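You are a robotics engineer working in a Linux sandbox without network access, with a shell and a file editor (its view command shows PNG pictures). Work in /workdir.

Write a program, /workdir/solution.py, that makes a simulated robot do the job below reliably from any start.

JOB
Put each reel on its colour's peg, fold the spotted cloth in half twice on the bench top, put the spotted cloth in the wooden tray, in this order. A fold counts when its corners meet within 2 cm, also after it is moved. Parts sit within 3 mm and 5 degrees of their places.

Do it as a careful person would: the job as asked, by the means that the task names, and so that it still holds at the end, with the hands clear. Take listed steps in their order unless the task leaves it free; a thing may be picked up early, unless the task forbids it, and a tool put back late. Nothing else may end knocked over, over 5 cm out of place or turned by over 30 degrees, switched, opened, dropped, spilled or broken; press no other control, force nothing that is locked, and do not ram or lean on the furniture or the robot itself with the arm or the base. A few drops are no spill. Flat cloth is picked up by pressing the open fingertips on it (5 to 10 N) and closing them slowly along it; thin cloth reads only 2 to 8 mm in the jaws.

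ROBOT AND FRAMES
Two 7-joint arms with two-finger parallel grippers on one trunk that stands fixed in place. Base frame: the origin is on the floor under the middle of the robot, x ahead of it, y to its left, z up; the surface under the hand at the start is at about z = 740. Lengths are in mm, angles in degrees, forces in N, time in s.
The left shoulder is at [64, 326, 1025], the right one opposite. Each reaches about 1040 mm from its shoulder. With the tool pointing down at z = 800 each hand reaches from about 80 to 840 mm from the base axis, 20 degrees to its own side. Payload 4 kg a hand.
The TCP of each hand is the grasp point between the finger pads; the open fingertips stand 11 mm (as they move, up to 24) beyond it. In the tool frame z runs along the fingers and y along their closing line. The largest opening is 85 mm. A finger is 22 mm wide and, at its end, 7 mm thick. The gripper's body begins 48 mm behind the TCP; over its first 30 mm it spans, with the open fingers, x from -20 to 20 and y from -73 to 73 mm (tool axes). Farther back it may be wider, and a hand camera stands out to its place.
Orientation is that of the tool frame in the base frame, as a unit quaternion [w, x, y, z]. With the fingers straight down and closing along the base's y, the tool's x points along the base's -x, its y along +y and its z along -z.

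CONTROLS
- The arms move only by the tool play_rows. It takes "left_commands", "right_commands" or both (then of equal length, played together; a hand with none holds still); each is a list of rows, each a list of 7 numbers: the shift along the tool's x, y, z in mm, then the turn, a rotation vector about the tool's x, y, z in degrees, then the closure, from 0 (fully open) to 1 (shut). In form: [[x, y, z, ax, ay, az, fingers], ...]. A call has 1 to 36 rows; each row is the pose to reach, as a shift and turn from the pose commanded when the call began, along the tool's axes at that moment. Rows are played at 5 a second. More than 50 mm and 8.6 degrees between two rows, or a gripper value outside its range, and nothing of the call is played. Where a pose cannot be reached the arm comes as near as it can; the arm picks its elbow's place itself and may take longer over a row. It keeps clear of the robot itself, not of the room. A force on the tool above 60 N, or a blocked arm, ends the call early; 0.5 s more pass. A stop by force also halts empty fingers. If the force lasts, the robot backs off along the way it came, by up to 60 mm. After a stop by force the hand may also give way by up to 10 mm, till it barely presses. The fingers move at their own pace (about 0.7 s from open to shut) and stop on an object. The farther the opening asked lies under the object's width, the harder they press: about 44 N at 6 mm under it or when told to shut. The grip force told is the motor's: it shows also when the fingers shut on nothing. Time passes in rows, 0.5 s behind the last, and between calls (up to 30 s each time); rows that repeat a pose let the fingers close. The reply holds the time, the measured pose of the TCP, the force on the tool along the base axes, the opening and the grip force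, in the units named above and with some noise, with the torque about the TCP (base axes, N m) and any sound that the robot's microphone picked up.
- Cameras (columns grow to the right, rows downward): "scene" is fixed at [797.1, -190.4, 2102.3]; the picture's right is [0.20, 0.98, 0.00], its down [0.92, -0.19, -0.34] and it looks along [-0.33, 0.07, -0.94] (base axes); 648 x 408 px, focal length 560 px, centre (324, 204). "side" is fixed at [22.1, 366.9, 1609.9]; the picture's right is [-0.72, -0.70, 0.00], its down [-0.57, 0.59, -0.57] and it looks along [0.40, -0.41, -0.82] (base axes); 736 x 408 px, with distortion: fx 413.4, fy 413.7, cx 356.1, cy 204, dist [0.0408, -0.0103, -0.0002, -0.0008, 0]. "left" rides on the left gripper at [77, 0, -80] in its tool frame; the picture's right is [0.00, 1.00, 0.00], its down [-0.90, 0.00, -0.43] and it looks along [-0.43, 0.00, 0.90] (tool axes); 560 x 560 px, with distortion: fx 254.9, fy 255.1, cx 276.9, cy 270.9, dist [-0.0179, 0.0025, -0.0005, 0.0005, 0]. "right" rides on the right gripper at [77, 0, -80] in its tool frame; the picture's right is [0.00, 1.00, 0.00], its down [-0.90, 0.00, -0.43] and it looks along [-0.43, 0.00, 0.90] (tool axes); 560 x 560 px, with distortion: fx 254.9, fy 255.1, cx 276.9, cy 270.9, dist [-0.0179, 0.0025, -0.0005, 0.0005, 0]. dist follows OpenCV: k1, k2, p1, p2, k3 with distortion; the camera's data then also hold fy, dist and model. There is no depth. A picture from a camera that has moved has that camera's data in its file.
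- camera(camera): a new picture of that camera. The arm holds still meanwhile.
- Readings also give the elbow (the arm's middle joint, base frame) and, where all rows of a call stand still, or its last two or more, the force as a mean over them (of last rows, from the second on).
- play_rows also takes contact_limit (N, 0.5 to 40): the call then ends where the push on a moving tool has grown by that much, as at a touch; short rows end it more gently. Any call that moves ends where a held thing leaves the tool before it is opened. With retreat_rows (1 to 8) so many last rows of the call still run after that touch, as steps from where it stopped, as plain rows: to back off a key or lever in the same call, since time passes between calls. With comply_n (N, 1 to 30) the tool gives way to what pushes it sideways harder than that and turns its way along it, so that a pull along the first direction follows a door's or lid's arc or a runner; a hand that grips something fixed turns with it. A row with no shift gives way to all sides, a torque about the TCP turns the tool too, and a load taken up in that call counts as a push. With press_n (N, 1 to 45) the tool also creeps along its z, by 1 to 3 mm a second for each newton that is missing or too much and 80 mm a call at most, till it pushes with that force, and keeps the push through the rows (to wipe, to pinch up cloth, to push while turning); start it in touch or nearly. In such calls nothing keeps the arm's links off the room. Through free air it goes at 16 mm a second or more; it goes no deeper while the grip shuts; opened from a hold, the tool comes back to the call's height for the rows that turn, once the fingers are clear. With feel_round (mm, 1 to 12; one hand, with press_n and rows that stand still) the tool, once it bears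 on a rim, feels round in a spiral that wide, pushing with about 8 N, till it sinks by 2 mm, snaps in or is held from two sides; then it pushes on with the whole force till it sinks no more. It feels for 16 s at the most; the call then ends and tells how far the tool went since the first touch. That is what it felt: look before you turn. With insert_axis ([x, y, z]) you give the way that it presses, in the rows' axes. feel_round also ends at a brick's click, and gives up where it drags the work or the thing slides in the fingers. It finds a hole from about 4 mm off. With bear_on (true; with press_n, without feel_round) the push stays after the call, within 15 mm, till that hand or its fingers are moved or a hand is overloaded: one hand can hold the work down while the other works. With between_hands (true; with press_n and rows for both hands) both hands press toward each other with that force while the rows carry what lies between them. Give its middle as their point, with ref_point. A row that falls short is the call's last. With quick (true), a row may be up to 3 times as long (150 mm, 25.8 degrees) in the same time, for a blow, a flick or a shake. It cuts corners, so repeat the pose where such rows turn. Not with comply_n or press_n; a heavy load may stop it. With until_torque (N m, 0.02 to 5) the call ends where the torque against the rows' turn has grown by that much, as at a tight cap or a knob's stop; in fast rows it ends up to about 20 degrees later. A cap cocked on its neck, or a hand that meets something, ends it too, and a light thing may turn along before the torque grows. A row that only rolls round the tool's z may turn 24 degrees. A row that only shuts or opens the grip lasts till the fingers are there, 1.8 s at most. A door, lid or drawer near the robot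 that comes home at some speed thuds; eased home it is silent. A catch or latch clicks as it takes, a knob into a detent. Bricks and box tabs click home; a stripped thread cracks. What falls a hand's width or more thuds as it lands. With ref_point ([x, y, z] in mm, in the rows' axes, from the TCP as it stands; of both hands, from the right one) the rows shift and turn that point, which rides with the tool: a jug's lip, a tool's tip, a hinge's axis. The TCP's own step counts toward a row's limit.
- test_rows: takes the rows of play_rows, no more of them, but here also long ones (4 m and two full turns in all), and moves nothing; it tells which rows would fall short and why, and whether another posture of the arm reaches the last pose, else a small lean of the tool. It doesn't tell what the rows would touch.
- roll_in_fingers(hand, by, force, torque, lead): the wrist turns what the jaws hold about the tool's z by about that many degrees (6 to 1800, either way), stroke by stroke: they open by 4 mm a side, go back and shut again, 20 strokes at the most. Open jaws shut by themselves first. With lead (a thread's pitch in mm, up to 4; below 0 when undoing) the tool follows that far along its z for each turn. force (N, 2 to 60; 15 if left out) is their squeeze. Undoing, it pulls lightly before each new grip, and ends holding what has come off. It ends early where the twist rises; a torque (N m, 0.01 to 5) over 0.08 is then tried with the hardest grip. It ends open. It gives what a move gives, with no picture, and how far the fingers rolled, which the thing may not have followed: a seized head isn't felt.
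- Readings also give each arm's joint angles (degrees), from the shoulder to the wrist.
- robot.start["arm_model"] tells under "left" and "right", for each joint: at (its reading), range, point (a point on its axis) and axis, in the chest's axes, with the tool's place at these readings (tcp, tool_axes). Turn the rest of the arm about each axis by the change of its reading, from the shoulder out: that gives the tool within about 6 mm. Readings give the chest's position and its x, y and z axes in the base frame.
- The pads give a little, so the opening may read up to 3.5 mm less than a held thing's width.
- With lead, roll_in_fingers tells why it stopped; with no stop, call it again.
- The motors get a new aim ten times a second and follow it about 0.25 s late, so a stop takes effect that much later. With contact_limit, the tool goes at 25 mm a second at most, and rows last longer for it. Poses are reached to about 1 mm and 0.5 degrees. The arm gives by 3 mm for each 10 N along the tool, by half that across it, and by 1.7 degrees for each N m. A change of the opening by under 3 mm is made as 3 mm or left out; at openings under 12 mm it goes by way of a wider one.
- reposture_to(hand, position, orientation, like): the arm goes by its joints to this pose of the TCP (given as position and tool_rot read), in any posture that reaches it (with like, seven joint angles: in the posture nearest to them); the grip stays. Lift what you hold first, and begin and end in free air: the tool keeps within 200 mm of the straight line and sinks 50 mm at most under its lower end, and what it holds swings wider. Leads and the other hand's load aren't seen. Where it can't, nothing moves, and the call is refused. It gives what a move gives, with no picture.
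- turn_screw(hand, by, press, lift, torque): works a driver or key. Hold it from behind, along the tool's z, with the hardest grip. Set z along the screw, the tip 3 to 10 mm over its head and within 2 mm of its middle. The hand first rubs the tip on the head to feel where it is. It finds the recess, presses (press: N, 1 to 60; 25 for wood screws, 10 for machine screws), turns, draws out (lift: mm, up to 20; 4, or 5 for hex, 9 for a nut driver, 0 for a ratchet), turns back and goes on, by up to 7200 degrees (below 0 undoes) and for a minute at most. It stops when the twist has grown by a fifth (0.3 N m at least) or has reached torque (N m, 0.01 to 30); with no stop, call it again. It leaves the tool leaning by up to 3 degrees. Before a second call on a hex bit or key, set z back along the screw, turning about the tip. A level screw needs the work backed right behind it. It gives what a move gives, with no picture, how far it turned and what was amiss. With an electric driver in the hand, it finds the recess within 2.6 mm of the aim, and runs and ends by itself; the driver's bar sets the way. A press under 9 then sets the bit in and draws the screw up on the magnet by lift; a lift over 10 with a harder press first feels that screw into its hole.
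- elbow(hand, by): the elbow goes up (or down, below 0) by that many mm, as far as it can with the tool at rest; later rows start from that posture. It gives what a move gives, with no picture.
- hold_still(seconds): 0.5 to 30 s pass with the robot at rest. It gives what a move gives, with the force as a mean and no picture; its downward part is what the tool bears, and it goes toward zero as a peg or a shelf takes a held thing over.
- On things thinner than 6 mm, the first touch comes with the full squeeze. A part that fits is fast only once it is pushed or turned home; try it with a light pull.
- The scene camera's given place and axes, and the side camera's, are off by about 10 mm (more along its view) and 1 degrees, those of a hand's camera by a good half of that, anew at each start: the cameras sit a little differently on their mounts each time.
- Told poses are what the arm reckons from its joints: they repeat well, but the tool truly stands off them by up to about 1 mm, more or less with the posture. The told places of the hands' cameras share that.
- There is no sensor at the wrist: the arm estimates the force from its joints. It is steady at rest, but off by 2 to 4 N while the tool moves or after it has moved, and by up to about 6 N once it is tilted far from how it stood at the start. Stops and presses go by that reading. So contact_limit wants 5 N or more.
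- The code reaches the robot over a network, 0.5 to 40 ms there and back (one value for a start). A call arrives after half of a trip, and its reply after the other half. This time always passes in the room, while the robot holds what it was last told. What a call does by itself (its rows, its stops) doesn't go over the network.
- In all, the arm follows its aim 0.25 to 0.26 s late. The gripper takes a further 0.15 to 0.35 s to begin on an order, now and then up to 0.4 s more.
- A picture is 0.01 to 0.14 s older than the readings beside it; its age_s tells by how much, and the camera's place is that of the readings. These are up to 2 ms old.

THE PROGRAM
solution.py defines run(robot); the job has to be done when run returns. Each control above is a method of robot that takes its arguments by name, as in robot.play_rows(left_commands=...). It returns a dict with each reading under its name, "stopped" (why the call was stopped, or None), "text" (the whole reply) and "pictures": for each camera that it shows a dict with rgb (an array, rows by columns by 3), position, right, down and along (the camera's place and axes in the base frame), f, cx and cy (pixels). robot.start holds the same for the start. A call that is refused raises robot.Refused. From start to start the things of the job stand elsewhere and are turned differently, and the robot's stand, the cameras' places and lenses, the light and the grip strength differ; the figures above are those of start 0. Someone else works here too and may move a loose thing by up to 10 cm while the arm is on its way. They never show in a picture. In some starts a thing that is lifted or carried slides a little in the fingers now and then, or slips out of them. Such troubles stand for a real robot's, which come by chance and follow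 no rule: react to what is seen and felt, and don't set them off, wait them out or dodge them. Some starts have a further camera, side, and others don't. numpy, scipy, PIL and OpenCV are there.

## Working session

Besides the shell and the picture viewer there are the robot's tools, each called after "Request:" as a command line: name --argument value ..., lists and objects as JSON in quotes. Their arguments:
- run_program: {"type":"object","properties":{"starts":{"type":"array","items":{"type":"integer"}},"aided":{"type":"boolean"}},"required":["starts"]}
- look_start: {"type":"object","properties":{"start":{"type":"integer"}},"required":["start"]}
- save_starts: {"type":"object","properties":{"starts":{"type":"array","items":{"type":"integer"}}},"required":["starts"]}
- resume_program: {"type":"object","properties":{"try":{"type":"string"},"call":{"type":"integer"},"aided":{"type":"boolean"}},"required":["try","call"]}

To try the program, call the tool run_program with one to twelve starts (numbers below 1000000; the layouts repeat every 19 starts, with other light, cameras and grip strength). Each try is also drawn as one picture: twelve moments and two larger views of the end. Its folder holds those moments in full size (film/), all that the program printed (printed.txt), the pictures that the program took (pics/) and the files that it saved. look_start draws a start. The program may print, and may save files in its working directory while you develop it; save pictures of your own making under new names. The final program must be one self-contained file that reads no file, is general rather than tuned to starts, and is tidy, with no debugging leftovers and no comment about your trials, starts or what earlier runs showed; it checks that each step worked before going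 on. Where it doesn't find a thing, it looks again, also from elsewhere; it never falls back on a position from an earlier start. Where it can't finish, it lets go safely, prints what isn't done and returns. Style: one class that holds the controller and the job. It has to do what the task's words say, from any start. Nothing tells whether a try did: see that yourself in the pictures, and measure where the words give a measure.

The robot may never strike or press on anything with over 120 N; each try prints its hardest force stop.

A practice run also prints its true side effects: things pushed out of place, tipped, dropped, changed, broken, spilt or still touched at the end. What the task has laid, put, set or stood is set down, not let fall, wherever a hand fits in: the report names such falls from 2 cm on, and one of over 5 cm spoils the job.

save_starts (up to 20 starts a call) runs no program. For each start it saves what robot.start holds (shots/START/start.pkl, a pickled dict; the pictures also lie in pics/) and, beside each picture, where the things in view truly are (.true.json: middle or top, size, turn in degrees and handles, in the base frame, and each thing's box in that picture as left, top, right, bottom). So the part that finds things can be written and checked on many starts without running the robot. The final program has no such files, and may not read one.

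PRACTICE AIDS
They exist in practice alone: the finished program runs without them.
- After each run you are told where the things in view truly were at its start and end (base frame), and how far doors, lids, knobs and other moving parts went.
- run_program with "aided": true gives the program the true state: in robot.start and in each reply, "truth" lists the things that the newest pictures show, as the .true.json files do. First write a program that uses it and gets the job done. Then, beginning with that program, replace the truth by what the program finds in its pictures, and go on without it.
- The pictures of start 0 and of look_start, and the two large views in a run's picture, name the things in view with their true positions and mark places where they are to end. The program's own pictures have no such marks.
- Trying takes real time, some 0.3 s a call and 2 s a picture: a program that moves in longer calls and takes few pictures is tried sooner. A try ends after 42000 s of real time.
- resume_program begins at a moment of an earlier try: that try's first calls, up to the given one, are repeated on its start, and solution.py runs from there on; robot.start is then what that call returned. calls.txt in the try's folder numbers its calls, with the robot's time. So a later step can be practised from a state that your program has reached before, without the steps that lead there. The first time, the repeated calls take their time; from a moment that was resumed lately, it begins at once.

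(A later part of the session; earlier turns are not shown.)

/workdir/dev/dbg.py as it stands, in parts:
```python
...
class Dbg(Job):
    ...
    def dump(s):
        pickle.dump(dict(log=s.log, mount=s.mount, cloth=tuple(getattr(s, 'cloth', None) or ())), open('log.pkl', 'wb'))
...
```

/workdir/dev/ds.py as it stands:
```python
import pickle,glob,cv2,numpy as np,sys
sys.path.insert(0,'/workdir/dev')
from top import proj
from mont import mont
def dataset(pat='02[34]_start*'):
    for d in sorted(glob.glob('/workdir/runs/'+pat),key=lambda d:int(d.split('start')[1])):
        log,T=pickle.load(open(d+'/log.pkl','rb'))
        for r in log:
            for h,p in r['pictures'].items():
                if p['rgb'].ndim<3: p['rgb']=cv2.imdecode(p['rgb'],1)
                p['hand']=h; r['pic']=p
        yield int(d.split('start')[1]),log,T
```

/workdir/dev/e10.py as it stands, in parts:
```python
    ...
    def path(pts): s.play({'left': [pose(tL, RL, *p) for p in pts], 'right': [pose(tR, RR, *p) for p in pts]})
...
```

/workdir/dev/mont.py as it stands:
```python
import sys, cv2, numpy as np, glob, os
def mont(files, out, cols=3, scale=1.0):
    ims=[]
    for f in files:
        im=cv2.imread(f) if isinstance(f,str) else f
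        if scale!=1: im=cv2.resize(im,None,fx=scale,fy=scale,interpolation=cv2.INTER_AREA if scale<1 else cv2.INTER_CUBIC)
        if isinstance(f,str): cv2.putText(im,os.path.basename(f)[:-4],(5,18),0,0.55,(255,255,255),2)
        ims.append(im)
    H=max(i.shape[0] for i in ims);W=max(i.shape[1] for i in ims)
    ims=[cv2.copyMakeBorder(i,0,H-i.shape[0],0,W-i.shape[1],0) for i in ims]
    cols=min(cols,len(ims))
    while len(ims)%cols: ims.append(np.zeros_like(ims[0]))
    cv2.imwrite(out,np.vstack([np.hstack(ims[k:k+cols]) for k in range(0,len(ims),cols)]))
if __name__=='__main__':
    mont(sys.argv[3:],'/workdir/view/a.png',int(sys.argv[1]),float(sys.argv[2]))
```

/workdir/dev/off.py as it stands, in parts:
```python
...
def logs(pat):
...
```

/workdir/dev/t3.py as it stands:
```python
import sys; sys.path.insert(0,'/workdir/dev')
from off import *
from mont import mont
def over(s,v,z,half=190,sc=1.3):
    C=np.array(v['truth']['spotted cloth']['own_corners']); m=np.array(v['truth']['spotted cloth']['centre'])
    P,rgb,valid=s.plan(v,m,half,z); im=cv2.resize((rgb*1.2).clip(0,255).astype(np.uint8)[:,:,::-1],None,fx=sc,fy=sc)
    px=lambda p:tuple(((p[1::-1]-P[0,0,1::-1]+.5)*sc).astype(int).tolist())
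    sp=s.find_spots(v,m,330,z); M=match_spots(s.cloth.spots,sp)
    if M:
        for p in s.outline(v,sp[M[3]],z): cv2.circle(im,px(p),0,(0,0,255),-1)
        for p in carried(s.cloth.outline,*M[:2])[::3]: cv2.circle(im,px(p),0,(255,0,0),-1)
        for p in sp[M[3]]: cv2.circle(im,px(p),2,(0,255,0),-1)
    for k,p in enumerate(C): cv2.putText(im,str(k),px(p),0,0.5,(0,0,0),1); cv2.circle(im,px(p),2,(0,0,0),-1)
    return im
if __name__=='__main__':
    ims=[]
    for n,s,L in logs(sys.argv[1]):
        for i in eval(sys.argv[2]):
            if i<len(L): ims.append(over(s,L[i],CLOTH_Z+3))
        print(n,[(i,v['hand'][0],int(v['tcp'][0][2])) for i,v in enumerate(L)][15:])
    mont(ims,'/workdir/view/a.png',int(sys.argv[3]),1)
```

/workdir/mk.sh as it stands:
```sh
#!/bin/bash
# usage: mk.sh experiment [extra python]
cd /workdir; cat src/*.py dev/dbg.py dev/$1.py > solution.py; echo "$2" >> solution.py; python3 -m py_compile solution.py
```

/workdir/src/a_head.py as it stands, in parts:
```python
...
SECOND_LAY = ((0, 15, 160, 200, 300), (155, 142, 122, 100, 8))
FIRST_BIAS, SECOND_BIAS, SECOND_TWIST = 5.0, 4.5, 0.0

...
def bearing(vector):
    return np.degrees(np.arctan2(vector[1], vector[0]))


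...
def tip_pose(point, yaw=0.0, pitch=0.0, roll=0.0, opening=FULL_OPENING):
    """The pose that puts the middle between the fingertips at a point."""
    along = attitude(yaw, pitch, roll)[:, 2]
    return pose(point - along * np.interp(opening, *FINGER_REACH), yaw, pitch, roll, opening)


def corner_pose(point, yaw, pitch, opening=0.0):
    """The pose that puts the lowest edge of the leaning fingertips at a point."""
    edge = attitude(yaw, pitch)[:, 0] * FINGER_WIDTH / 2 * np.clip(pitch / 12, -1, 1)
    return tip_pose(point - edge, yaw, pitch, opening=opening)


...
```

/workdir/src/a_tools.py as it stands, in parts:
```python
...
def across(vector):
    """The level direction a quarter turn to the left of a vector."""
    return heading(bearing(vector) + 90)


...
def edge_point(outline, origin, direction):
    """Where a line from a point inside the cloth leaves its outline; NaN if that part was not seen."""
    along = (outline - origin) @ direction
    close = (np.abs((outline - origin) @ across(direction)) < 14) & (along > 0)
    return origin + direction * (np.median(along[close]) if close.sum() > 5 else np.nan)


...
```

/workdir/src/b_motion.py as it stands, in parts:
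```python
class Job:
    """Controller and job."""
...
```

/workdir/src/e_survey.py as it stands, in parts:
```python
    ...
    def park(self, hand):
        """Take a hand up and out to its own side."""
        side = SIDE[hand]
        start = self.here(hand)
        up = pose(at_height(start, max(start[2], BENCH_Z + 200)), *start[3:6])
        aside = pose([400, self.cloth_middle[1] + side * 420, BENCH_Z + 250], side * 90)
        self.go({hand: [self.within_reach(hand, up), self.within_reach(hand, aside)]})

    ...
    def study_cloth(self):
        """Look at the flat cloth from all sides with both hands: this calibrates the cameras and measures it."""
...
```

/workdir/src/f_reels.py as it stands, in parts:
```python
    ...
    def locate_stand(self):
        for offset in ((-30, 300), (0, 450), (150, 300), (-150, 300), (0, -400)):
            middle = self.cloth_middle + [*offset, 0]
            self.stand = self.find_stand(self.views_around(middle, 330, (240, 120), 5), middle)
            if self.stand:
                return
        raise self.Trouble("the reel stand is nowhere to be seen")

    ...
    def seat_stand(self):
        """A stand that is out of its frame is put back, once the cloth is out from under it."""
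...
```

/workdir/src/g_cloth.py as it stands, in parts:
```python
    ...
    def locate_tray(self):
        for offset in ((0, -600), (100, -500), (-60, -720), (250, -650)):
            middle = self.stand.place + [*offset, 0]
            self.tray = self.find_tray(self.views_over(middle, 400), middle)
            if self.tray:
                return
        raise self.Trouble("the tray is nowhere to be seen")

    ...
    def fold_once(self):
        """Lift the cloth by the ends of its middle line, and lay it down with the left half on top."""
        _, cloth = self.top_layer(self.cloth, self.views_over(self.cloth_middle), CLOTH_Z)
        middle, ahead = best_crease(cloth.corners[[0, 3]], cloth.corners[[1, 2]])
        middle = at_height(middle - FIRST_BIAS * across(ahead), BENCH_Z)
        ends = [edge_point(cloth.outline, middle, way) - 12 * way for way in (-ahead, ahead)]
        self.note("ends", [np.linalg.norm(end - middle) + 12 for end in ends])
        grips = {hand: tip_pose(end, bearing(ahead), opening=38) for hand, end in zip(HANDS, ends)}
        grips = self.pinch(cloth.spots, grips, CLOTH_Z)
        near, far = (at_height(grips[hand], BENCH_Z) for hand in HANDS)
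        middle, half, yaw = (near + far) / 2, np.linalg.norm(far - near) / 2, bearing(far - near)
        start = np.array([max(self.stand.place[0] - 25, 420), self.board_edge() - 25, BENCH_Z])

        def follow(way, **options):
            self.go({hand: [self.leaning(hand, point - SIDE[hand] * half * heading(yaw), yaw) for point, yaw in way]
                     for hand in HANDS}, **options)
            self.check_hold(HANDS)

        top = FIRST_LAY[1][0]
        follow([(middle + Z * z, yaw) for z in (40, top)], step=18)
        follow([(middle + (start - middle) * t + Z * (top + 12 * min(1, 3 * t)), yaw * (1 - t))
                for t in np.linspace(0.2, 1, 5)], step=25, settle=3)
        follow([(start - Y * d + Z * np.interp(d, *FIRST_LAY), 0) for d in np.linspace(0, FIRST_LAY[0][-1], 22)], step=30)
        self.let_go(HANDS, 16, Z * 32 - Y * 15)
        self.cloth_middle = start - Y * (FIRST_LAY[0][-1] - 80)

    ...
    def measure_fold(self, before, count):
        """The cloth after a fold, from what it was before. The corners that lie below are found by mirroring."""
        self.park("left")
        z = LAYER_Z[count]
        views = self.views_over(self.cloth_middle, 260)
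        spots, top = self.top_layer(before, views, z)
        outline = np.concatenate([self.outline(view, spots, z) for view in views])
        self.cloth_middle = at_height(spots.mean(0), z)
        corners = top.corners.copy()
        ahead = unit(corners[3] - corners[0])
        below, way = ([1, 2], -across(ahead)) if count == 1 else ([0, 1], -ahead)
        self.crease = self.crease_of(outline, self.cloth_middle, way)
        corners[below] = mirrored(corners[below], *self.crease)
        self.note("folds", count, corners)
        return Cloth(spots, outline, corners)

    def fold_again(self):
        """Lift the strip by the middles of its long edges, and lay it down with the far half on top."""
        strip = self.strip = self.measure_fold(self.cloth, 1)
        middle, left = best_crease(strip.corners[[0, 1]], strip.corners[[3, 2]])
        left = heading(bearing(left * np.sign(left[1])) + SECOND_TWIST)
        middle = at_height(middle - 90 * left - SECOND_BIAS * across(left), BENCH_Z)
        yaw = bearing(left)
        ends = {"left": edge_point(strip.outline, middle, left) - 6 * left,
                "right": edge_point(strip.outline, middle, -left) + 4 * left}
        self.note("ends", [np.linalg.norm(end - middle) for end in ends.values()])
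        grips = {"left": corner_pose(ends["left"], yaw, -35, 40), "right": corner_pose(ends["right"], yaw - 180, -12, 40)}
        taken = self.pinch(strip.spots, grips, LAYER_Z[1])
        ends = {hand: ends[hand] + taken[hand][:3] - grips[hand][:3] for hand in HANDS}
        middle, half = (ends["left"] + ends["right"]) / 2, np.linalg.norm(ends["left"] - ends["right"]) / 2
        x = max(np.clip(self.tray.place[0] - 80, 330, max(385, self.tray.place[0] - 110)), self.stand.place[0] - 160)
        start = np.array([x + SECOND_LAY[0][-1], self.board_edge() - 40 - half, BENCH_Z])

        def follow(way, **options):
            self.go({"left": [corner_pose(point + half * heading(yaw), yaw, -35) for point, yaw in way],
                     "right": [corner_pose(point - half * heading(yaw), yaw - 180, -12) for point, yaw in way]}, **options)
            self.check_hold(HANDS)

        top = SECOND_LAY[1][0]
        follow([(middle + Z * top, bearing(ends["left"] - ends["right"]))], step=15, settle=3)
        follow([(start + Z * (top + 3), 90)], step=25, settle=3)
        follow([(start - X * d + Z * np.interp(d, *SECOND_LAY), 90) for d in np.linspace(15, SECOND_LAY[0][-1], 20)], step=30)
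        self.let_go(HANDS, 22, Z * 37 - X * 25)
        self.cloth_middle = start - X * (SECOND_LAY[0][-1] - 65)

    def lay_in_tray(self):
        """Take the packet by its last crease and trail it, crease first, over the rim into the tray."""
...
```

```bash
cd /workdir; cat dev/x_t.py; sed -n 1,94p dev/x_cloth.py | cut -c1-220; python3 - <<'E'
import sys; sys.path.insert(0,'dev')
from off import *
for n,s,L in logs('036_start7'):
    print(L[-1]['truth']['spotted cloth'])
E
```

```text
def run(robot):
    s = Dbg(robot); s.aim['left'] = pose([0,0,0], 270, opening=22)
    def st(tag):
        s.snap('left'); t = s.now.get('reel stand'); print(tag, s.here('left'), s.width('left'), s.state['left_force'], s.state['stopped'], t and (t['centre'], t['tilt']))
    grip = s.here('left'); peg = np.array([384.2, 143.1, 767.2]); axis = Y; base = peg - 32 * Y
    s.play({'left': moved(s.here('left'), opening=0)}, settle=1); st('shut')
    tcp, axes = s.measured("left")
    s.held = (peg - tcp) @ axes * [1, 0, 1], unit(axis @ axes * [1, 0, 1])
    target = s.upright_pose(at_height(base, DISC_Z + 18), 271.4, 0); print(target)
    s.play({"left": moved(grip, Z * 35, 0)}, step=12); st('up')
    a, b = moved(grip, Z * 35, 0), moved(target, Z * 45)
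    for t in (0.25, 0.5, 0.75, 1):
        s.play({"left": a + (b - a) * t}, step=12, turn=5); st('turn')
    s.play({"left": moved(target, Z * 12)}, step=12); st('down')
    s.play({"left": moved(target, Z * -4)}, step=2, contact_limit=6); st('set')
    s.release(22); st('free')
    s.dump()
import pickle
np.set_printoptions(precision=1, suppress=True, linewidth=160)
def ext(w): return np.interp(w, *FINGER_REACH)
def corner_pose(point, yaw, pitch, roll=0.0, opening=0.0):
    "lowest corner of the fingertips at a point"
    A = attitude(yaw, pitch, roll)
    side = A[:, 0] * 11 * np.clip(-A[2, 0] / 0.2, -1, 1)
    return pose(point - A[:, 2] * ext(opening) - side, yaw, pitch, roll, opening)
class Exp(Job):
    T = {}
    def look(s, cam='scene'):
        r = s.robot.camera(camera=cam); s.T.update({t['name']: t for t in r['truth']})
    def corners(s, tag, cam='scene'):
        s.T.pop('spotted cloth', None); s.look(cam)
        if 'spotted cloth' not in s.T: s.look('right')
        C = np.array(s.T['spotted cloth']['own_corners'])
        d = lambda i, j: int(round(np.linalg.norm(C[i] - C[j])))
        if tag: print(tag, C.astype(int).tolist(), 'gaps', d(0, 1), d(2, 3), '|', d(0, 3), d(1, 2), '|', d(0, 2), d(1, 3))
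        return C
    def hold(s, hands, opening=None): return {h: moved(s.aim[h], opening=opening) for h in hands}
    def pinch(s, poses, force=7):
        s.go({h: moved(p, Z * 22) for h, p in poses.items()})
        s.go({h: moved(p, Z * 4) for h, p in poses.items()}, step=6)
        s.play({h: s.here(h) for h in poses}, least=6, press_n=force)
        s.play({h: moved(s.here(h), opening=0) for h in poses}, least=5, press_n=force)
        s.go({h: moved(s.here(h), Z * .5, opening=0) for h in poses})
        print('pinch', [(s.width(h), s.state[h + '_position'][2]) for h in poses])
    def rolled(s, hand, point, yaw):
        for roll in range(0, 41, 2):
            p = tip_pose(point, yaw, 0, -roll, 0)
            if np.linalg.norm(s.stretch(hand, p)) < 700: break
        return p
    def fold1(s, P, skew):
        C = s.corners('flat'); C[:, 2] = 740
        b = np.array(s.T['reel board']['centre']); s.board = b
        near, far = (C[0] + C[1]) / 2, (C[2] + C[3]) / 2
        u = unit(far - near); v = unit(C[0] - C[1] + C[3] - C[2])
        shear = u @ v * 150 * skew
        near = near + u * 14 + v * ((P + 3) / 2 * -1 * SIDE + shear); far = far - u * 14 + v * ((P + 3) / 2 * -1 * SIDE - shear)
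        yaw = bearing(far - near); half = np.linalg.norm(far - near) / 2
        poses = {'left': tip_pose(near, yaw, opening=38), 'right': tip_pose(far, yaw, opening=38)}
        s.go({h: moved(p, Z * 140) for h, p in poses.items()})
        s.pinch(poses)
        xs = max(b[0] - 25, 420); y0 = b[1] - 85 - 25
        s.go({'left': [tip_pose(near + Z * z, yaw, opening=0) for z in (40, 181)], 'right': [tip_pose(far + Z * z, yaw, opening=0) for z in (40, 181)]}, step=18)
        mid = (near + far) / 2; end = np.array([xs, y0, 740])
        way = [(mid + (end - mid) * t + Z * (181 + 12 * min(1, 3 * t)), yaw * (1 - t)) for t in np.linspace(0, 1, 6)[1:]]
        s.go({'left': [s.rolled('left', c - heading(a) * half, a) for c, a in way], 'right': [tip_pose(c + heading(a) * half, a, opening=0) for c, a in way]}, step=25, settle=3)
        d = np.arange(0, 320.1, 320 / 21); z = np.interp(d, [0, 15, 160, 200, 320], [181, 174, 154, 134, 6])
        s.go({'left': [s.rolled('left', end - Y * a + Z * c - X * half, 0) for a, c in zip(d, z)], 'right': [tip_pose(end - Y * a + Z * c + X * half, opening=0) for a, c in zip(d, z)]}, step=30)
        s.go(s.hold(HANDS, 16), settle=1)
        s.go({h: moved(s.aim[h], Z * 32 - Y * 15) for h in HANDS}, step=12)
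        s.go({h: pose(s.aim[h][:3] + Z * 100 + Y * 100, opening=40) for h in HANDS})
        s.crease = y0 - 320 - 12; s.xs = xs
        return s.corners('fold1')
    def fold2(s, C, tilt, inside, W, F, WR=40):
        # corners 0,3 left (bottom or top), 1,2 right
        top = [1, 2] if C[1, 2] + C[2, 2] >= C[0, 2] + C[3, 2] else [0, 3]
        edge = max((C[0, 1] + C[3, 1]) / 2, (C[1, 1] + C[2, 1]) / 2)
        crease = ((C[0, 1] + C[3, 1]) / 2 + (C[1, 1] + C[2, 1]) / 2) / 2 - 178
        x = C[:, 0].mean(); slope = (C[2, 1] + C[3, 1] - C[0, 1] - C[1, 1]) / 600
        print('protrusion', (C[1, 1] + C[2, 1] - C[0, 1] - C[3, 1]) / 2, 'crease', crease, s.crease, 'slope', slope)
        A = np.array([x, edge - inside, 740]); B = np.array([x + slope * 170, crease + 4, 740])
        L = lambda p, w=0: corner_pose(p, 90, -tilt, opening=w)
        R = lambda p, w=0: corner_pose(p, -90, -12, opening=w)
        s.go({'left': moved(L(A, W), Z * 110 + Y * 40), 'right': moved(R(B, WR), Z * 110 - Y * 40)})
        s.look('left'); s.look('right')
        s.pinch({'left': L(A, W), 'right': R(B, WR)}, F)
        s.look('left'); s.look('right')
        s.go({'left': L(A + Z * 155), 'right': R(B + Z * 155)}, step=15, settle=3)
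        s.corners('hang'); s.look('left')
        tx = s.T['wooden tray']['centre'][0] if 'wooden tray' in s.T else s.board[0] - 20
        cx = max(np.clip(tx - 80, 330, max(385, tx - 110)), s.board[0] - 195 + 35)
        shift = X * (cx + 300 - x) + Y * (s.board[1] - 85 - 40 - A[1])
        s.go({'left': L(A + shift + Z * 158), 'right': R(B + shift + Z * 158)}, step=25, settle=3)
        d = np.arange(15, 301, 15); z = np.interp(d, [0, 15, 160, 200, 300], [155, 142, 122, 100, 8])
        s.go({'left': [L(A + shift - X * a + Z * c) for a, c in zip(d, z)], 'right': [R(B + shift - X * a + Z * c) for a, c in zip(d, z)]}, step=30)
        s.go(s.hold(HANDS, 22), settle=1)
        s.go({h: moved(s.aim[h], Z * 37 - X * 25) for h in HANDS}, step=10)
        s.go({'left': moved(s.aim['left'], Z * 90 + X * 90 + Y * 40, 85), 'right': moved(s.aim['right'], Z * 90 + X * 90 - Y * 40, 85)})
        C = s.corners('fold2'); s.look('left'); s.look('right')
        print('delta', (C[1] + C[2] - C[0] - C[3]) / 2)
SIDE = 1
def run(robot):
    s = Exp(robot); s.T.update({t['name']: t for t in robot.start['truth']})
    rng = np.random.default_rng(int(abs(sum(robot.start['pictures']['scene']['position'])) * 10))
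    v = VARIANTS[rng.integers(len(VARIANTS))]; print('VARIANT', v)
    s.reposture('left', s.camera_over('left', (400, 200), 420)); s.look('left')
    s.reposture('right', s.camera_over('right', (420, -470), 420)); s.look('right')
    try:
        C = s.fold1(v['P'], v['skew'])
        s.fold2(C, v['tilt'], v['inside'], v['W'], v['F'])
    except Job.Trouble as e:
        print('TROUBLE', e, [l[:200] for l in s.state['text'].split('\n') if 'row' in l])
{'name': 'spotted cloth', 'centre': [442.0, -49.0, 745.0], 'corners': [[370.0, 27.0, 748.0], [374.0, -142.0, 750.0], [522.0, -133.0, 752.0], [510.0, 47.0, 741.0]], 'top_z': 763.0, 'own_corners': [[510.0, 47.0, 741.0], [505.0, 40.0, 743.0], [499.0, 44.0, 744.0], [497.0, 44.0, 748.0]], 'lies_open': 0.26}
```

```bash
cd /workdir; python3 - <<'E'
import re
p='src/g_cloth.py'; t=open(p).read()
t=t.replace('''way) - 12 * way for way in (-ahead, ahead)]
        self.note("ends", [np.linalg.norm(end - middle) + 12 for end in ends])
        grips = {hand: tip_pose(end, bearing(ahead), opening=38)''','''way) - FIRST_INSET * way for way in (-ahead, ahead)]
        grips = {hand: tip_pose(end, bearing(ahead), opening=FIRST_OPENING)''')
t=t.replace('''left) - 6 * left,''','''left) - SECOND_INSET * left,''')
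t=t.replace('''corner_pose(ends["left"], yaw, -35, 40), "right": corner_pose(ends["right"], yaw - 180, -12, 40)}''','''corner_pose(ends["left"], yaw, -35, SECOND_OPENING),
                 "right": corner_pose(ends["right"], yaw - 180, -12, SECOND_OPENING)}''')
t=t.replace('''        self.note("ends", [np.linalg.norm(end - middle) for end in ends.values()])\n''','''        self.note("ends", strip, middle, left)\n''')
t=t.replace('''        self.note("folds", count, corners)''','''        self.note("folds", count, corners, top)''')
open(p,'w').write(t)
p='src/a_head.py'; t=open(p).read()
t=t.replace('''FIRST_BIAS, SECOND_BIAS, SECOND_TWIST = 5.0, 4.5, 0.0''','''FIRST_BIAS, SECOND_BIAS, SECOND_TWIST = 5.0, 1.0, 0.0
FIRST_INSET, SECOND_INSET = 18.0, 3.0
FIRST_OPENING, SECOND_OPENING = 38.0, 40.0''')
open(p,'w').write(t)
E
cat > dev/x_fold.py <<'E'
class Exp(Dbg):
    def gaps(s):
        C = np.array(s.T['spotted cloth']['own_corners']); d = lambda i, j: int(round(np.linalg.norm(C[i] - C[j])))
        return C, [d(0, 1), d(2, 3), d(0, 3), d(1, 2), d(0, 2), d(1, 3)]
    def note(s, tag, *x):
        i = lambda a: str(a[..., :2].round().astype(int).tolist()).replace(' ', '')
        if tag == 'hold':
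            w = '/'.join(map(str, x[0]))
            if w != getattr(s, 'lastw', None): print(w, end=' ')
            s.lastw = w
        elif tag == 'ends':
            strip, m, left = x
            print('prot', np.array([(edge_point(strip.outline, m + d * across(left), left) - edge_point(s.top.outline, m + d * across(left), left)) @ left for d in (23, -23)]), end=' ')
        elif tag == 'folds':
            C, g = s.gaps(); s.top = x[2]
            print('\nF', x[0], g[:2] if x[0] == 1 else g, 't-b', i(C[[0, 3]] - C[[1, 2]]), *(['f-n', i(C[[3, 2]] - C[[0, 1]])] if x[0] == 2 else []), end=' ')
def run(robot):
    s = Exp(robot); s.reels = {}
    rng = np.random.default_rng(int(abs(sum(robot.start['pictures']['scene']['position'])) * 10))
    v = VARIANTS[rng.integers(len(VARIANTS))]; print(v, end=' '); globals().update(v)
    try:
        s.study_cloth(); s.locate_stand(); s.seat_stand(); s.park('left'); s.locate_tray()
        s.fold_once(); s.fold_again()
        if TRAY: s.lay_in_tray()
        s.measure_fold(s.strip, 2)
        if TRAY: print('DONE', (np.array(s.T['spotted cloth']['own_corners']) - s.T['wooden tray']['centre']).astype(int).tolist())
    except Job.Trouble as e:
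        print('TROUBLE', e)
    finally: s.dump()
TRAY = False; VARIANTS = [{}]
E
./mk.sh x_fold "VARIANTS=[dict(FIRST_BIAS=5),dict(FIRST_BIAS=1.5)]"
```

```text
(no output)
```

Request:
run_program --starts '[0,1,3,18,7,2,5,6]' --aided true

```text
start 0: the program ran to its end; ended at 161 s after 87 calls; force stops 0; side effects: none; picture: runs/037_start0/film.png
truly, at the start (base frame, mm): red waxed thread reel middle [431.0, 271.0, 769.0], turned -25.0 degrees; yellow waxed thread reel middle [553.0, 245.0, 769.0], turned -90.0 degrees; blue waxed thread reel middle [354.0, 322.0, 754.0], turned 174.0 degrees; green waxed thread reel middle [299.0, 238.0, 769.0], turned -101.0 degrees; black waxed thread reel middle [426.0, 216.0, 769.0], turned -104.0 degrees; spotted cloth middle [501.0, -94.0, 741.0], its own corners [[370.0, 112.0, 741.0], [327.0, -248.0, 741.0], [624.0, -292.0, 741.0], [667.0, 68.0, 742.0]], 100% lying open; bench top top [635.0, -155.0, 740.0], turned -90.0 degrees; sewing tray top [391.0, -423.0, 745.0], turned -95.0 degrees; reel board middle [435.0, 200.0, 747.0], turned -90.0 degrees; reel stand middle [435.0, 160.0, 771.0], turned -90.0 degrees; wooden tray middle [391.0, -423.0, 752.0], turned -95.0 degrees
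truly, at the end (base frame, mm): red waxed thread reel middle [431.0, 271.0, 769.0], turned -25.0 degrees; yellow waxed thread reel middle [553.0, 245.0, 769.0], turned -90.0 degrees; blue waxed thread reel middle [354.0, 322.0, 754.0], turned 174.0 degrees; green waxed thread reel middle [299.0, 238.0, 769.0], turned -101.0 degrees; black waxed thread reel middle [426.0, 216.0, 769.0], turned -104.0 degrees; spotted cloth middle [386.0, -10.0, 744.0], its own corners [[434.0, 88.0, 741.0], [443.0, 71.0, 741.0], [461.0, 84.0, 741.0], [458.0, 83.0, 744.0]], 29% lying open; bench top top [635.0, -155.0, 740.0], turned -90.0 degrees; sewing tray top [391.0, -423.0, 745.0], turned -95.0 degrees; reel stand middle [435.0, 160.0, 771.0], turned -90.0 degrees; reel board middle [435.0, 200.0, 747.0], turned -90.0 degrees; wooden tray middle [391.0, -423.0, 752.0], turned -95.0 degrees
{'FIRST_BIAS': 5} 2.0/2.4 2.4/2.4 
F 1 [10, 8] t-b [[-7,7],[-7,1]] prot [4.4 8.1] 2.4/8.0 2.4/3.2 
F 2 [19, 4, 25, 22, 27, 19] t-b [[-9,17],[-3,-1]] f-n [[24,-5],[18,13]]

start 1: the program ran to its end; ended at 153 s after 87 calls; force stops 0; side effects: none; picture: runs/037_start1/film.png
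truly, at the start (base frame, mm): red waxed thread reel middle [313.0, 4.0, 754.0], turned -89.0 degrees; yellow waxed thread reel middle [478.0, 118.0, 769.0], turned -160.0 degrees; blue waxed thread reel middle [329.0, 127.0, 760.0], turned -171.0 degrees; green waxed thread reel middle [423.0, 154.0, 764.0], turned 129.0 degrees; black waxed thread reel middle [534.0, 74.0, 769.0], turned -113.0 degrees; spotted cloth middle [568.0, -244.0, 741.0], its own corners [[479.0, -20.0, 757.0], [368.0, -361.0, 741.0], [650.0, -462.0, 741.0], [761.0, -118.0, 742.0]], 100% lying open; bench top top [685.0, -305.0, 740.0], turned -90.0 degrees; sewing tray top [491.0, -572.0, 745.0], turned -90.0 degrees; reel stand middle [485.0, 10.0, 771.0], turned -90.0 degrees; reel board middle [485.0, 50.0, 747.0], turned -90.0 degrees; wooden tray middle [491.0, -572.0, 752.0], turned -90.0 degrees
truly, at the end (base frame, mm): red waxed thread reel middle [313.0, 4.0, 754.0], turned -89.0 degrees; yellow waxed thread reel middle [478.0, 118.0, 769.0], turned -160.0 degrees; blue waxed thread reel middle [329.0, 127.0, 760.0], turned -171.0 degrees; green waxed thread reel middle [423.0, 154.0, 764.0], turned 129.0 degrees; black waxed thread reel middle [534.0, 74.0, 769.0], turned -113.0 degrees; spotted cloth middle [442.0, -160.0, 744.0], its own corners [[505.0, -70.0, 741.0], [518.0, -85.0, 741.0], [517.0, -67.0, 742.0], [485.0, -58.0, 745.0]], 28% lying open; bench top top [685.0, -305.0, 740.0], turned -90.0 degrees; sewing tray top [491.0, -572.0, 745.0], turned -90.0 degrees; reel stand middle [485.0, 10.0, 771.0], turned -90.0 degrees; reel board middle [485.0, 50.0, 747.0], turned -90.0 degrees; wooden tray middle [491.0, -572.0, 752.0], turned -90.0 degrees
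{'FIRST_BIAS': 5} 2.4/2.4 
F 1 [13, 12] t-b [[-12,6],[-11,4]] prot [0.9 4.6] 2.8/3.2 
F 2 [20, 33, 24, 18, 12, 43] t-b [[-13,15],[-32,9]] f-n [[-20,12],[-1,18]]

start 3: the program ran to its end; ended at 158 s after 87 calls; force stops 0; side effects: none; picture: runs/037_start3/film.png
truly, at the start (base frame, mm): red waxed thread reel middle [385.0, 145.0, 769.0], turned -90.0 degrees; yellow waxed thread reel middle [543.0, 57.0, 760.0], turned -76.0 degrees; blue waxed thread reel middle [217.0, 138.0, 754.0], turned -93.0 degrees; green waxed thread reel middle [313.0, 200.0, 760.0], turned -44.0 degrees; black waxed thread reel middle [444.0, 145.0, 769.0], turned -90.0 degrees; spotted cloth middle [462.0, -204.0, 741.0], its own corners [[321.0, -5.0, 741.0], [295.0, -366.0, 741.0], [594.0, -396.0, 741.0], [620.0, -35.0, 742.0]], 100% lying open; bench top top [585.0, -255.0, 740.0], turned -90.0 degrees; sewing tray top [384.0, -513.0, 745.0], turned -85.0 degrees; reel stand middle [385.0, 60.0, 771.0], turned -90.0 degrees; reel board middle [385.0, 100.0, 747.0], turned -90.0 degrees; wooden tray middle [384.0, -513.0, 752.0], turned -85.0 degrees
truly, at the end (base frame, mm): red waxed thread reel middle [385.0, 145.0, 769.0], turned -90.0 degrees; yellow waxed thread reel middle [543.0, 57.0, 760.0], turned -76.0 degrees; blue waxed thread reel middle [217.0, 138.0, 754.0], turned -93.0 degrees; green waxed thread reel middle [313.0, 200.0, 760.0], turned -44.0 degrees; black waxed thread reel middle [444.0, 145.0, 769.0], turned -90.0 degrees; spotted cloth middle [383.0, -118.0, 746.0], its own corners [[452.0, -35.0, 741.0], [462.0, -53.0, 742.0], [463.0, -31.0, 742.0], [457.0, -35.0, 747.0]], 27% lying open; bench top top [585.0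, -255.0, 740.0], turned -90.0 degrees; sewing tray top [384.0, -513.0, 745.0], turned -85.0 degrees; reel stand middle [385.0, 60.0, 771.0], turned -90.0 degrees; reel board middle [385.0, 100.0, 747.0], turned -90.0 degrees; wooden tray middle [384.0, -513.0, 752.0], turned -85.0 degrees
{'FIRST_BIAS': 5} 2.2/2.2 
F 1 [8, 7] t-b [[-6,5],[-6,1]] prot [4.2 7.9] 3.0/7.8 3.0/2.2 3.0/3.0 
F 2 [21, 9, 8, 22, 12, 19] t-b [[-10,18],[-6,-4]] f-n [[5,0],[1,22]]

start 18: the program ran to its end; ended at 159 s after 87 calls; force stops 0; side effects: none; picture: runs/037_start18/film.png
truly, at the start (base frame, mm): red waxed thread reel middle [535.0, 95.0, 769.0], turned -90.0 degrees; yellow waxed thread reel middle [538.0, 173.0, 754.0], turned -1.0 degrees; blue waxed thread reel middle [379.0, 146.0, 760.0], turned 69.0 degrees; green waxed thread reel middle [647.0, 77.0, 769.0], turned -173.0 degrees; black waxed thread reel middle [459.0, 117.0, 769.0], turned -6.0 degrees; spotted cloth middle [526.0, -290.0, 742.0], its own corners [[465.0, -55.0, 741.0], [313.0, -384.0, 740.0], [586.0, -471.0, 795.0], [733.0, -188.0, 742.0]], 100% lying open; bench top top [735.0, -305.0, 740.0], turned -90.0 degrees; sewing tray top [497.0, -576.0, 745.0], turned -95.0 degrees; reel stand middle [535.0, 10.0, 771.0], turned -90.0 degrees; reel board middle [535.0, 50.0, 747.0], turned -90.0 degrees; wooden tray middle [497.0, -576.0, 752.0], turned -95.0 degrees
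truly, at the end (base frame, mm): red waxed thread reel middle [535.0, 95.0, 769.0], turned -90.0 degrees; yellow waxed thread reel middle [538.0, 173.0, 754.0], turned -1.0 degrees; blue waxed thread reel middle [379.0, 146.0, 760.0], turned 69.0 degrees; green waxed thread reel middle [647.0, 77.0, 769.0], turned -173.0 degrees; black waxed thread reel middle [459.0, 117.0, 769.0], turned -6.0 degrees; spotted cloth middle [445.0, -163.0, 744.0], its own corners [[505.0, -75.0, 741.0], [517.0, -92.0, 741.0], [519.0, -67.0, 741.0], [515.0, -70.0, 746.0]], 29% lying open; bench top top [735.0, -305.0, 740.0], turned -90.0 degrees; sewing tray top [497.0, -576.0, 745.0], turned -95.0 degrees; reel stand middle [535.0, 10.0, 771.0], turned -90.0 degrees; reel board middle [535.0, 50.0, 747.0], turned -90.0 degrees; wooden tray middle [497.0, -576.0, 752.0], turned -95.0 degrees
{'FIRST_BIAS': 5} 2.3/2.3 
F 1 [10, 9] t-b [[-8,6],[-8,1]] prot [4.  7.9] 3.6/4.3 3.2/4.3 
F 2 [21, 7, 12, 25, 16, 23] t-b [[-12,17],[-4,-3]] f-n [[10,5],[2,25]]

start 7: the program ran to its end; ended at 162 s after 87 calls; force stops 0; side effects: none; picture: runs/037_start7/film.png
truly, at the start (base frame, mm): red waxed thread reel middle [440.0, 265.0, 754.0], turned -6.0 degrees; yellow waxed thread reel middle [528.0, 189.0, 769.0], turned -165.0 degrees; blue waxed thread reel middle [279.0, 239.0, 760.0], turned 156.0 degrees; green waxed thread reel middle [380.0, 263.0, 754.0], turned 176.0 degrees; black waxed thread reel middle [426.0, 162.0, 769.0], turned 82.0 degrees; spotted cloth middle [489.0, -204.0, 744.0], its own corners [[398.0, 21.0, 741.0], [292.0, -326.0, 742.0], [571.0, -411.0, 746.0], [681.0, -77.0, 742.0]], 100% lying open; bench top top [635.0,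 -205.0, 740.0], turned -90.0 degrees; sewing tray top [470.0, -455.0, 745.0], turned -87.0 degrees; reel board middle [435.0, 150.0, 747.0], turned -90.0 degrees; reel stand middle [435.0, 110.0, 771.0], turned -90.0 degrees; wooden tray middle [470.0, -455.0, 752.0], turned -87.0 degrees
truly, at the end (base frame, mm): red waxed thread reel middle [440.0, 265.0, 754.0], turned -6.0 degrees; yellow waxed thread reel middle [528.0, 189.0, 769.0], turned -165.0 degrees; blue waxed thread reel middle [279.0, 239.0, 760.0], turned 156.0 degrees; green waxed thread reel middle [380.0, 263.0, 754.0], turned 176.0 degrees; black waxed thread reel middle [426.0, 162.0, 769.0], turned 82.0 degrees; spotted cloth middle [445.0, -62.0, 744.0], its own corners [[514.0, 20.0, 741.0], [516.0, 12.0, 742.0], [517.0, 36.0, 741.0], [499.0, 39.0, 745.0]], 29% lying open; bench top top [635.0, -205.0, 740.0], turned -90.0 degrees; sewing tray top [470.0, -455.0, 745.0], turned -87.0 degrees; reel stand middle [435.0, 110.0, 771.0], turned -90.0 degrees; reel board middle [435.0, 150.0, 747.0], turned -90.0 degrees; wooden tray middle [470.0, -455.0, 752.0], turned -87.0 degrees
{'FIRST_BIAS': 1.5} 2.5/2.5 
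F 1 [10, 8] t-b [[-7,7],[-7,0]] prot [4.1 8.5] 3.2/7.2 2.9/2.9 2.9/3.6 
F 2 [8, 19, 25, 24, 16, 32] t-b [[-2,8],[-18,3]] f-n [[-15,19],[1,24]]

start 2: the program ran to its end; ended at 161 s after 87 calls; force stops 0; side effects: none; picture: runs/037_start2/film.png
truly, at the start (base frame, mm): red waxed thread reel middle [485.0, 145.0, 769.0], turned -90.0 degrees; yellow waxed thread reel middle [603.0, 145.0, 769.0], turned -90.0 degrees; blue waxed thread reel middle [363.0, 168.0, 769.0], turned 83.0 degrees; green waxed thread reel middle [375.0, 111.0, 769.0], turned -101.0 degrees; black waxed thread reel middle [437.0, 156.0, 769.0], turned -53.0 degrees; spotted cloth middle [536.0, -180.0, 741.0], its own corners [[422.0, 33.0, 756.0], [350.0, -319.0, 741.0], [641.0, -385.0, 741.0], [714.0, -32.0, 742.0]], 100% lying open; bench top top [685.0, -255.0, 740.0], turned -90.0 degrees; sewing tray top [494.0, -509.0, 745.0], turned -94.0 degrees; reel stand middle [485.0, 60.0, 771.0], turned -90.0 degrees; reel board middle [485.0, 100.0, 747.0], turned -90.0 degrees; wooden tray middle [494.0, -509.0, 752.0], turned -94.0 degrees
truly, at the end (base frame, mm): red waxed thread reel middle [485.0, 145.0, 769.0], turned -90.0 degrees; yellow waxed thread reel middle [603.0, 145.0, 769.0], turned -90.0 degrees; blue waxed thread reel middle [363.0, 168.0, 769.0], turned 83.0 degrees; green waxed thread reel middle [375.0, 111.0, 769.0], turned -101.0 degrees; black waxed thread reel middle [437.0, 156.0, 769.0], turned -53.0 degrees; spotted cloth middle [445.0, -113.0, 744.0], its own corners [[503.0, -25.0, 741.0], [519.0, -40.0, 741.0], [517.0, -17.0, 741.0], [515.0, -19.0, 746.0]], 29% lying open; bench top top [685.0, -255.0, 740.0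], turned -90.0 degrees; sewing tray top [494.0, -509.0, 745.0], turned -94.0 degrees; reel stand middle [485.0, 60.0, 771.0], turned -90.0 degrees; reel board middle [485.0, 100.0, 747.0], turned -90.0 degrees; wooden tray middle [494.0, -509.0, 752.0], turned -94.0 degrees
{'FIRST_BIAS': 5} 2.5/6.8 2.5/2.5 
F 1 [9, 5] t-b [[-6,7],[-4,0]] prot [3.9 8.1] 7.5/8.0 3.2/3.5 3.2/4.0 
F 2 [22, 6, 14, 23, 16, 22] t-b [[-16,15],[-2,-2]] f-n [[12,6],[-2,23]]

start 5: the program ran to its end; ended at 158 s after 87 calls; force stops 0; side effects: none; picture: runs/037_start5/film.png
truly, at the start (base frame, mm): red waxed thread reel middle [266.0, 134.0, 769.0], turned -95.0 degrees; yellow waxed thread reel middle [543.0, 94.0, 760.0], turned 155.0 degrees; blue waxed thread reel middle [252.0, 218.0, 755.0], turned -180.0 degrees; green waxed thread reel middle [361.0, 220.0, 754.0], turned -11.0 degrees; black waxed thread reel middle [444.0, 145.0, 769.0], turned -90.0 degrees; spotted cloth middle [450.0, -199.0, 741.0], its own corners [[318.0, 7.0, 741.0], [276.0, -354.0, 741.0], [573.0, -397.0, 741.0], [615.0, -37.0, 742.0]], 100% lying open; bench top top [585.0, -255.0, 740.0], turned -90.0 degrees; sewing tray top [329.0, -539.0, 745.0], turned -91.0 degrees; reel stand middle [385.0, 60.0, 771.0], turned -90.0 degrees; reel board middle [385.0, 100.0, 747.0], turned -90.0 degrees; wooden tray middle [329.0, -539.0, 752.0], turned -91.0 degrees
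truly, at the end (base frame, mm): red waxed thread reel middle [266.0, 134.0, 769.0], turned -95.0 degrees; yellow waxed thread reel middle [543.0, 94.0, 760.0], turned 155.0 degrees; blue waxed thread reel middle [252.0, 218.0, 755.0], turned -180.0 degrees; green waxed thread reel middle [361.0, 220.0, 754.0], turned -11.0 degrees; black waxed thread reel middle [444.0, 145.0, 769.0], turned -90.0 degrees; spotted cloth middle [388.0, -110.0, 744.0], its own corners [[451.0, -27.0, 741.0], [462.0, -40.0, 742.0], [462.0, -12.0, 741.0], [448.0, -9.0, 744.0]], 29% lying open; bench top top [585.0, -255.0, 740.0], turned -90.0 degrees; sewing tray top [329.0, -539.0, 745.0], turned -91.0 degrees; reel stand middle [385.0, 60.0, 771.0], turned -90.0 degrees; reel board middle [385.0, 100.0, 747.0], turned -90.0 degrees
{'FIRST_BIAS': 1.5} 2.3/2.3 
F 1 [10, 8] t-b [[-8,5],[-7,0]] prot [4.  7.8] 2.9/3.6 2.3/3.6 2.3/4.0 
F 2 [17, 15, 18, 28, 19, 34] t-b [[-11,13],[-14,3]] f-n [[-3,18],[0,28]]

start 6: the program ran to its end; ended at 140 s after 78 calls; force stops 0; side effects: none; picture: runs/037_start6/film.png
truly, at the start (base frame, mm): red waxed thread reel middle [439.0, 184.0, 769.0], turned -25.0 degrees; yellow waxed thread reel middle [553.0, 145.0, 769.0], turned -90.0 degrees; blue waxed thread reel middle [304.0, 109.0, 769.0], turned 94.0 degrees; green waxed thread reel middle [272.0, 217.0, 754.0], turned 14.0 degrees; black waxed thread reel middle [412.0, 125.0, 769.0], turned 111.0 degrees; spotted cloth middle [511.0, -200.0, 741.0], its own corners [[408.0, 19.0, 752.0], [318.0, -330.0, 741.0], [607.0, -412.0, 741.0], [696.0, -61.0, 742.0]], 100% lying open; bench top top [635.0, -255.0, 740.0], turned -90.0 degrees; sewing tray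 top [445.0, -515.0, 745.0], turned -90.0 degrees; reel board middle [435.0, 100.0, 747.0], turned -90.0 degrees; reel stand middle [435.0, 60.0, 771.0], turned -90.0 degrees; wooden tray middle [445.0, -515.0, 752.0], turned -90.0 degrees
truly, at the end (base frame, mm): red waxed thread reel middle [439.0, 184.0, 769.0], turned -25.0 degrees; yellow waxed thread reel middle [553.0, 145.0, 769.0], turned -90.0 degrees; blue waxed thread reel middle [304.0, 109.0, 769.0], turned 94.0 degrees; green waxed thread reel middle [272.0, 217.0, 754.0], turned 14.0 degrees; black waxed thread reel middle [412.0, 125.0, 769.0], turned 111.0 degrees; spotted cloth middle [413.0, -254.0, 744.0], its own corners [[269.0, -167.0, 743.0], [276.0, -172.0, 741.0], [546.0, -165.0, 741.0], [534.0, -162.0, 744.0]], 47% lying open; bench top top [635.0, -255.0, 740.0], turned -90.0 degrees; sewing tray top [445.0, -515.0, 745.0], turned -90.0 degrees; wooden tray middle [445.0, -515.0, 752.0], turned -90.0 degrees; reel stand middle [435.0, 60.0, 771.0], turned -90.0 degrees; reel board middle [435.0, 100.0, 747.0], turned -90.0 degrees
{'FIRST_BIAS': 1.5} 2.4/2.4 
F 1 [9, 8] t-b [[-7,5],[-7,0]] prot [5.6 8.9] 8.4/8.0 0.0/0.0 TROUBLE the cloth is not in the fingers
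```

```bash
cd /workdir; python3 dev/t3.py '037_start[1-5]*' '(26,28)' 4
```

```text
1 [(15, 'l', 931), (16, 'l', 931), (17, 'l', 930), (18, 'r', 1051), (19, 'r', 1051), (20, 'r', 980), (21, 'r', 981), (22, 'l', 821), (23, 'r', 822), (24, 'r', 911), (25, 'r', 910), (26, 'l', 824), (27, 'r', 823), (28, 'r', 911), (29, 'r', 911)]
2 [(15, 'l', 931), (16, 'l', 930), (17, 'l', 931), (18, 'r', 1051), (19, 'r', 1051), (20, 'r', 980), (21, 'r', 981), (22, 'l', 822), (23, 'r', 822), (24, 'r', 910), (25, 'r', 911), (26, 'l', 824), (27, 'r', 824), (28, 'r', 911), (29, 'r', 910)]
3 [(15, 'l', 931), (16, 'l', 931), (17, 'l', 930), (18, 'r', 1050), (19, 'r', 1050), (20, 'r', 982), (21, 'r', 981), (22, 'l', 821), (23, 'r', 822), (24, 'r', 911), (25, 'r', 911), (26, 'l', 824), (27, 'r', 823), (28, 'r', 911), (29, 'r', 910)]
5 [(15, 'l', 931), (16, 'l', 931), (17, 'l', 930), (18, 'r', 1051), (19, 'r', 1050), (20, 'r', 982), (21, 'r', 981), (22, 'l', 821), (23, 'r', 822), (24, 'r', 912), (25, 'r', 911), (26, 'l', 823), (27, 'r', 823), (28, 'r', 911), (29, 'r', 910)]
18 [(15, 'l', 930), (16, 'l', 931), (17, 'l', 931), (18, 'r', 1050), (19, 'r', 1050), (20, 'r', 981), (21, 'r', 981), (22, 'l', 823), (23, 'r', 821), (24, 'r', 911), (25, 'r', 911), (26, 'l', 823), (27, 'r', 824), (28, 'r', 910), (29, 'r', 911)]
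```

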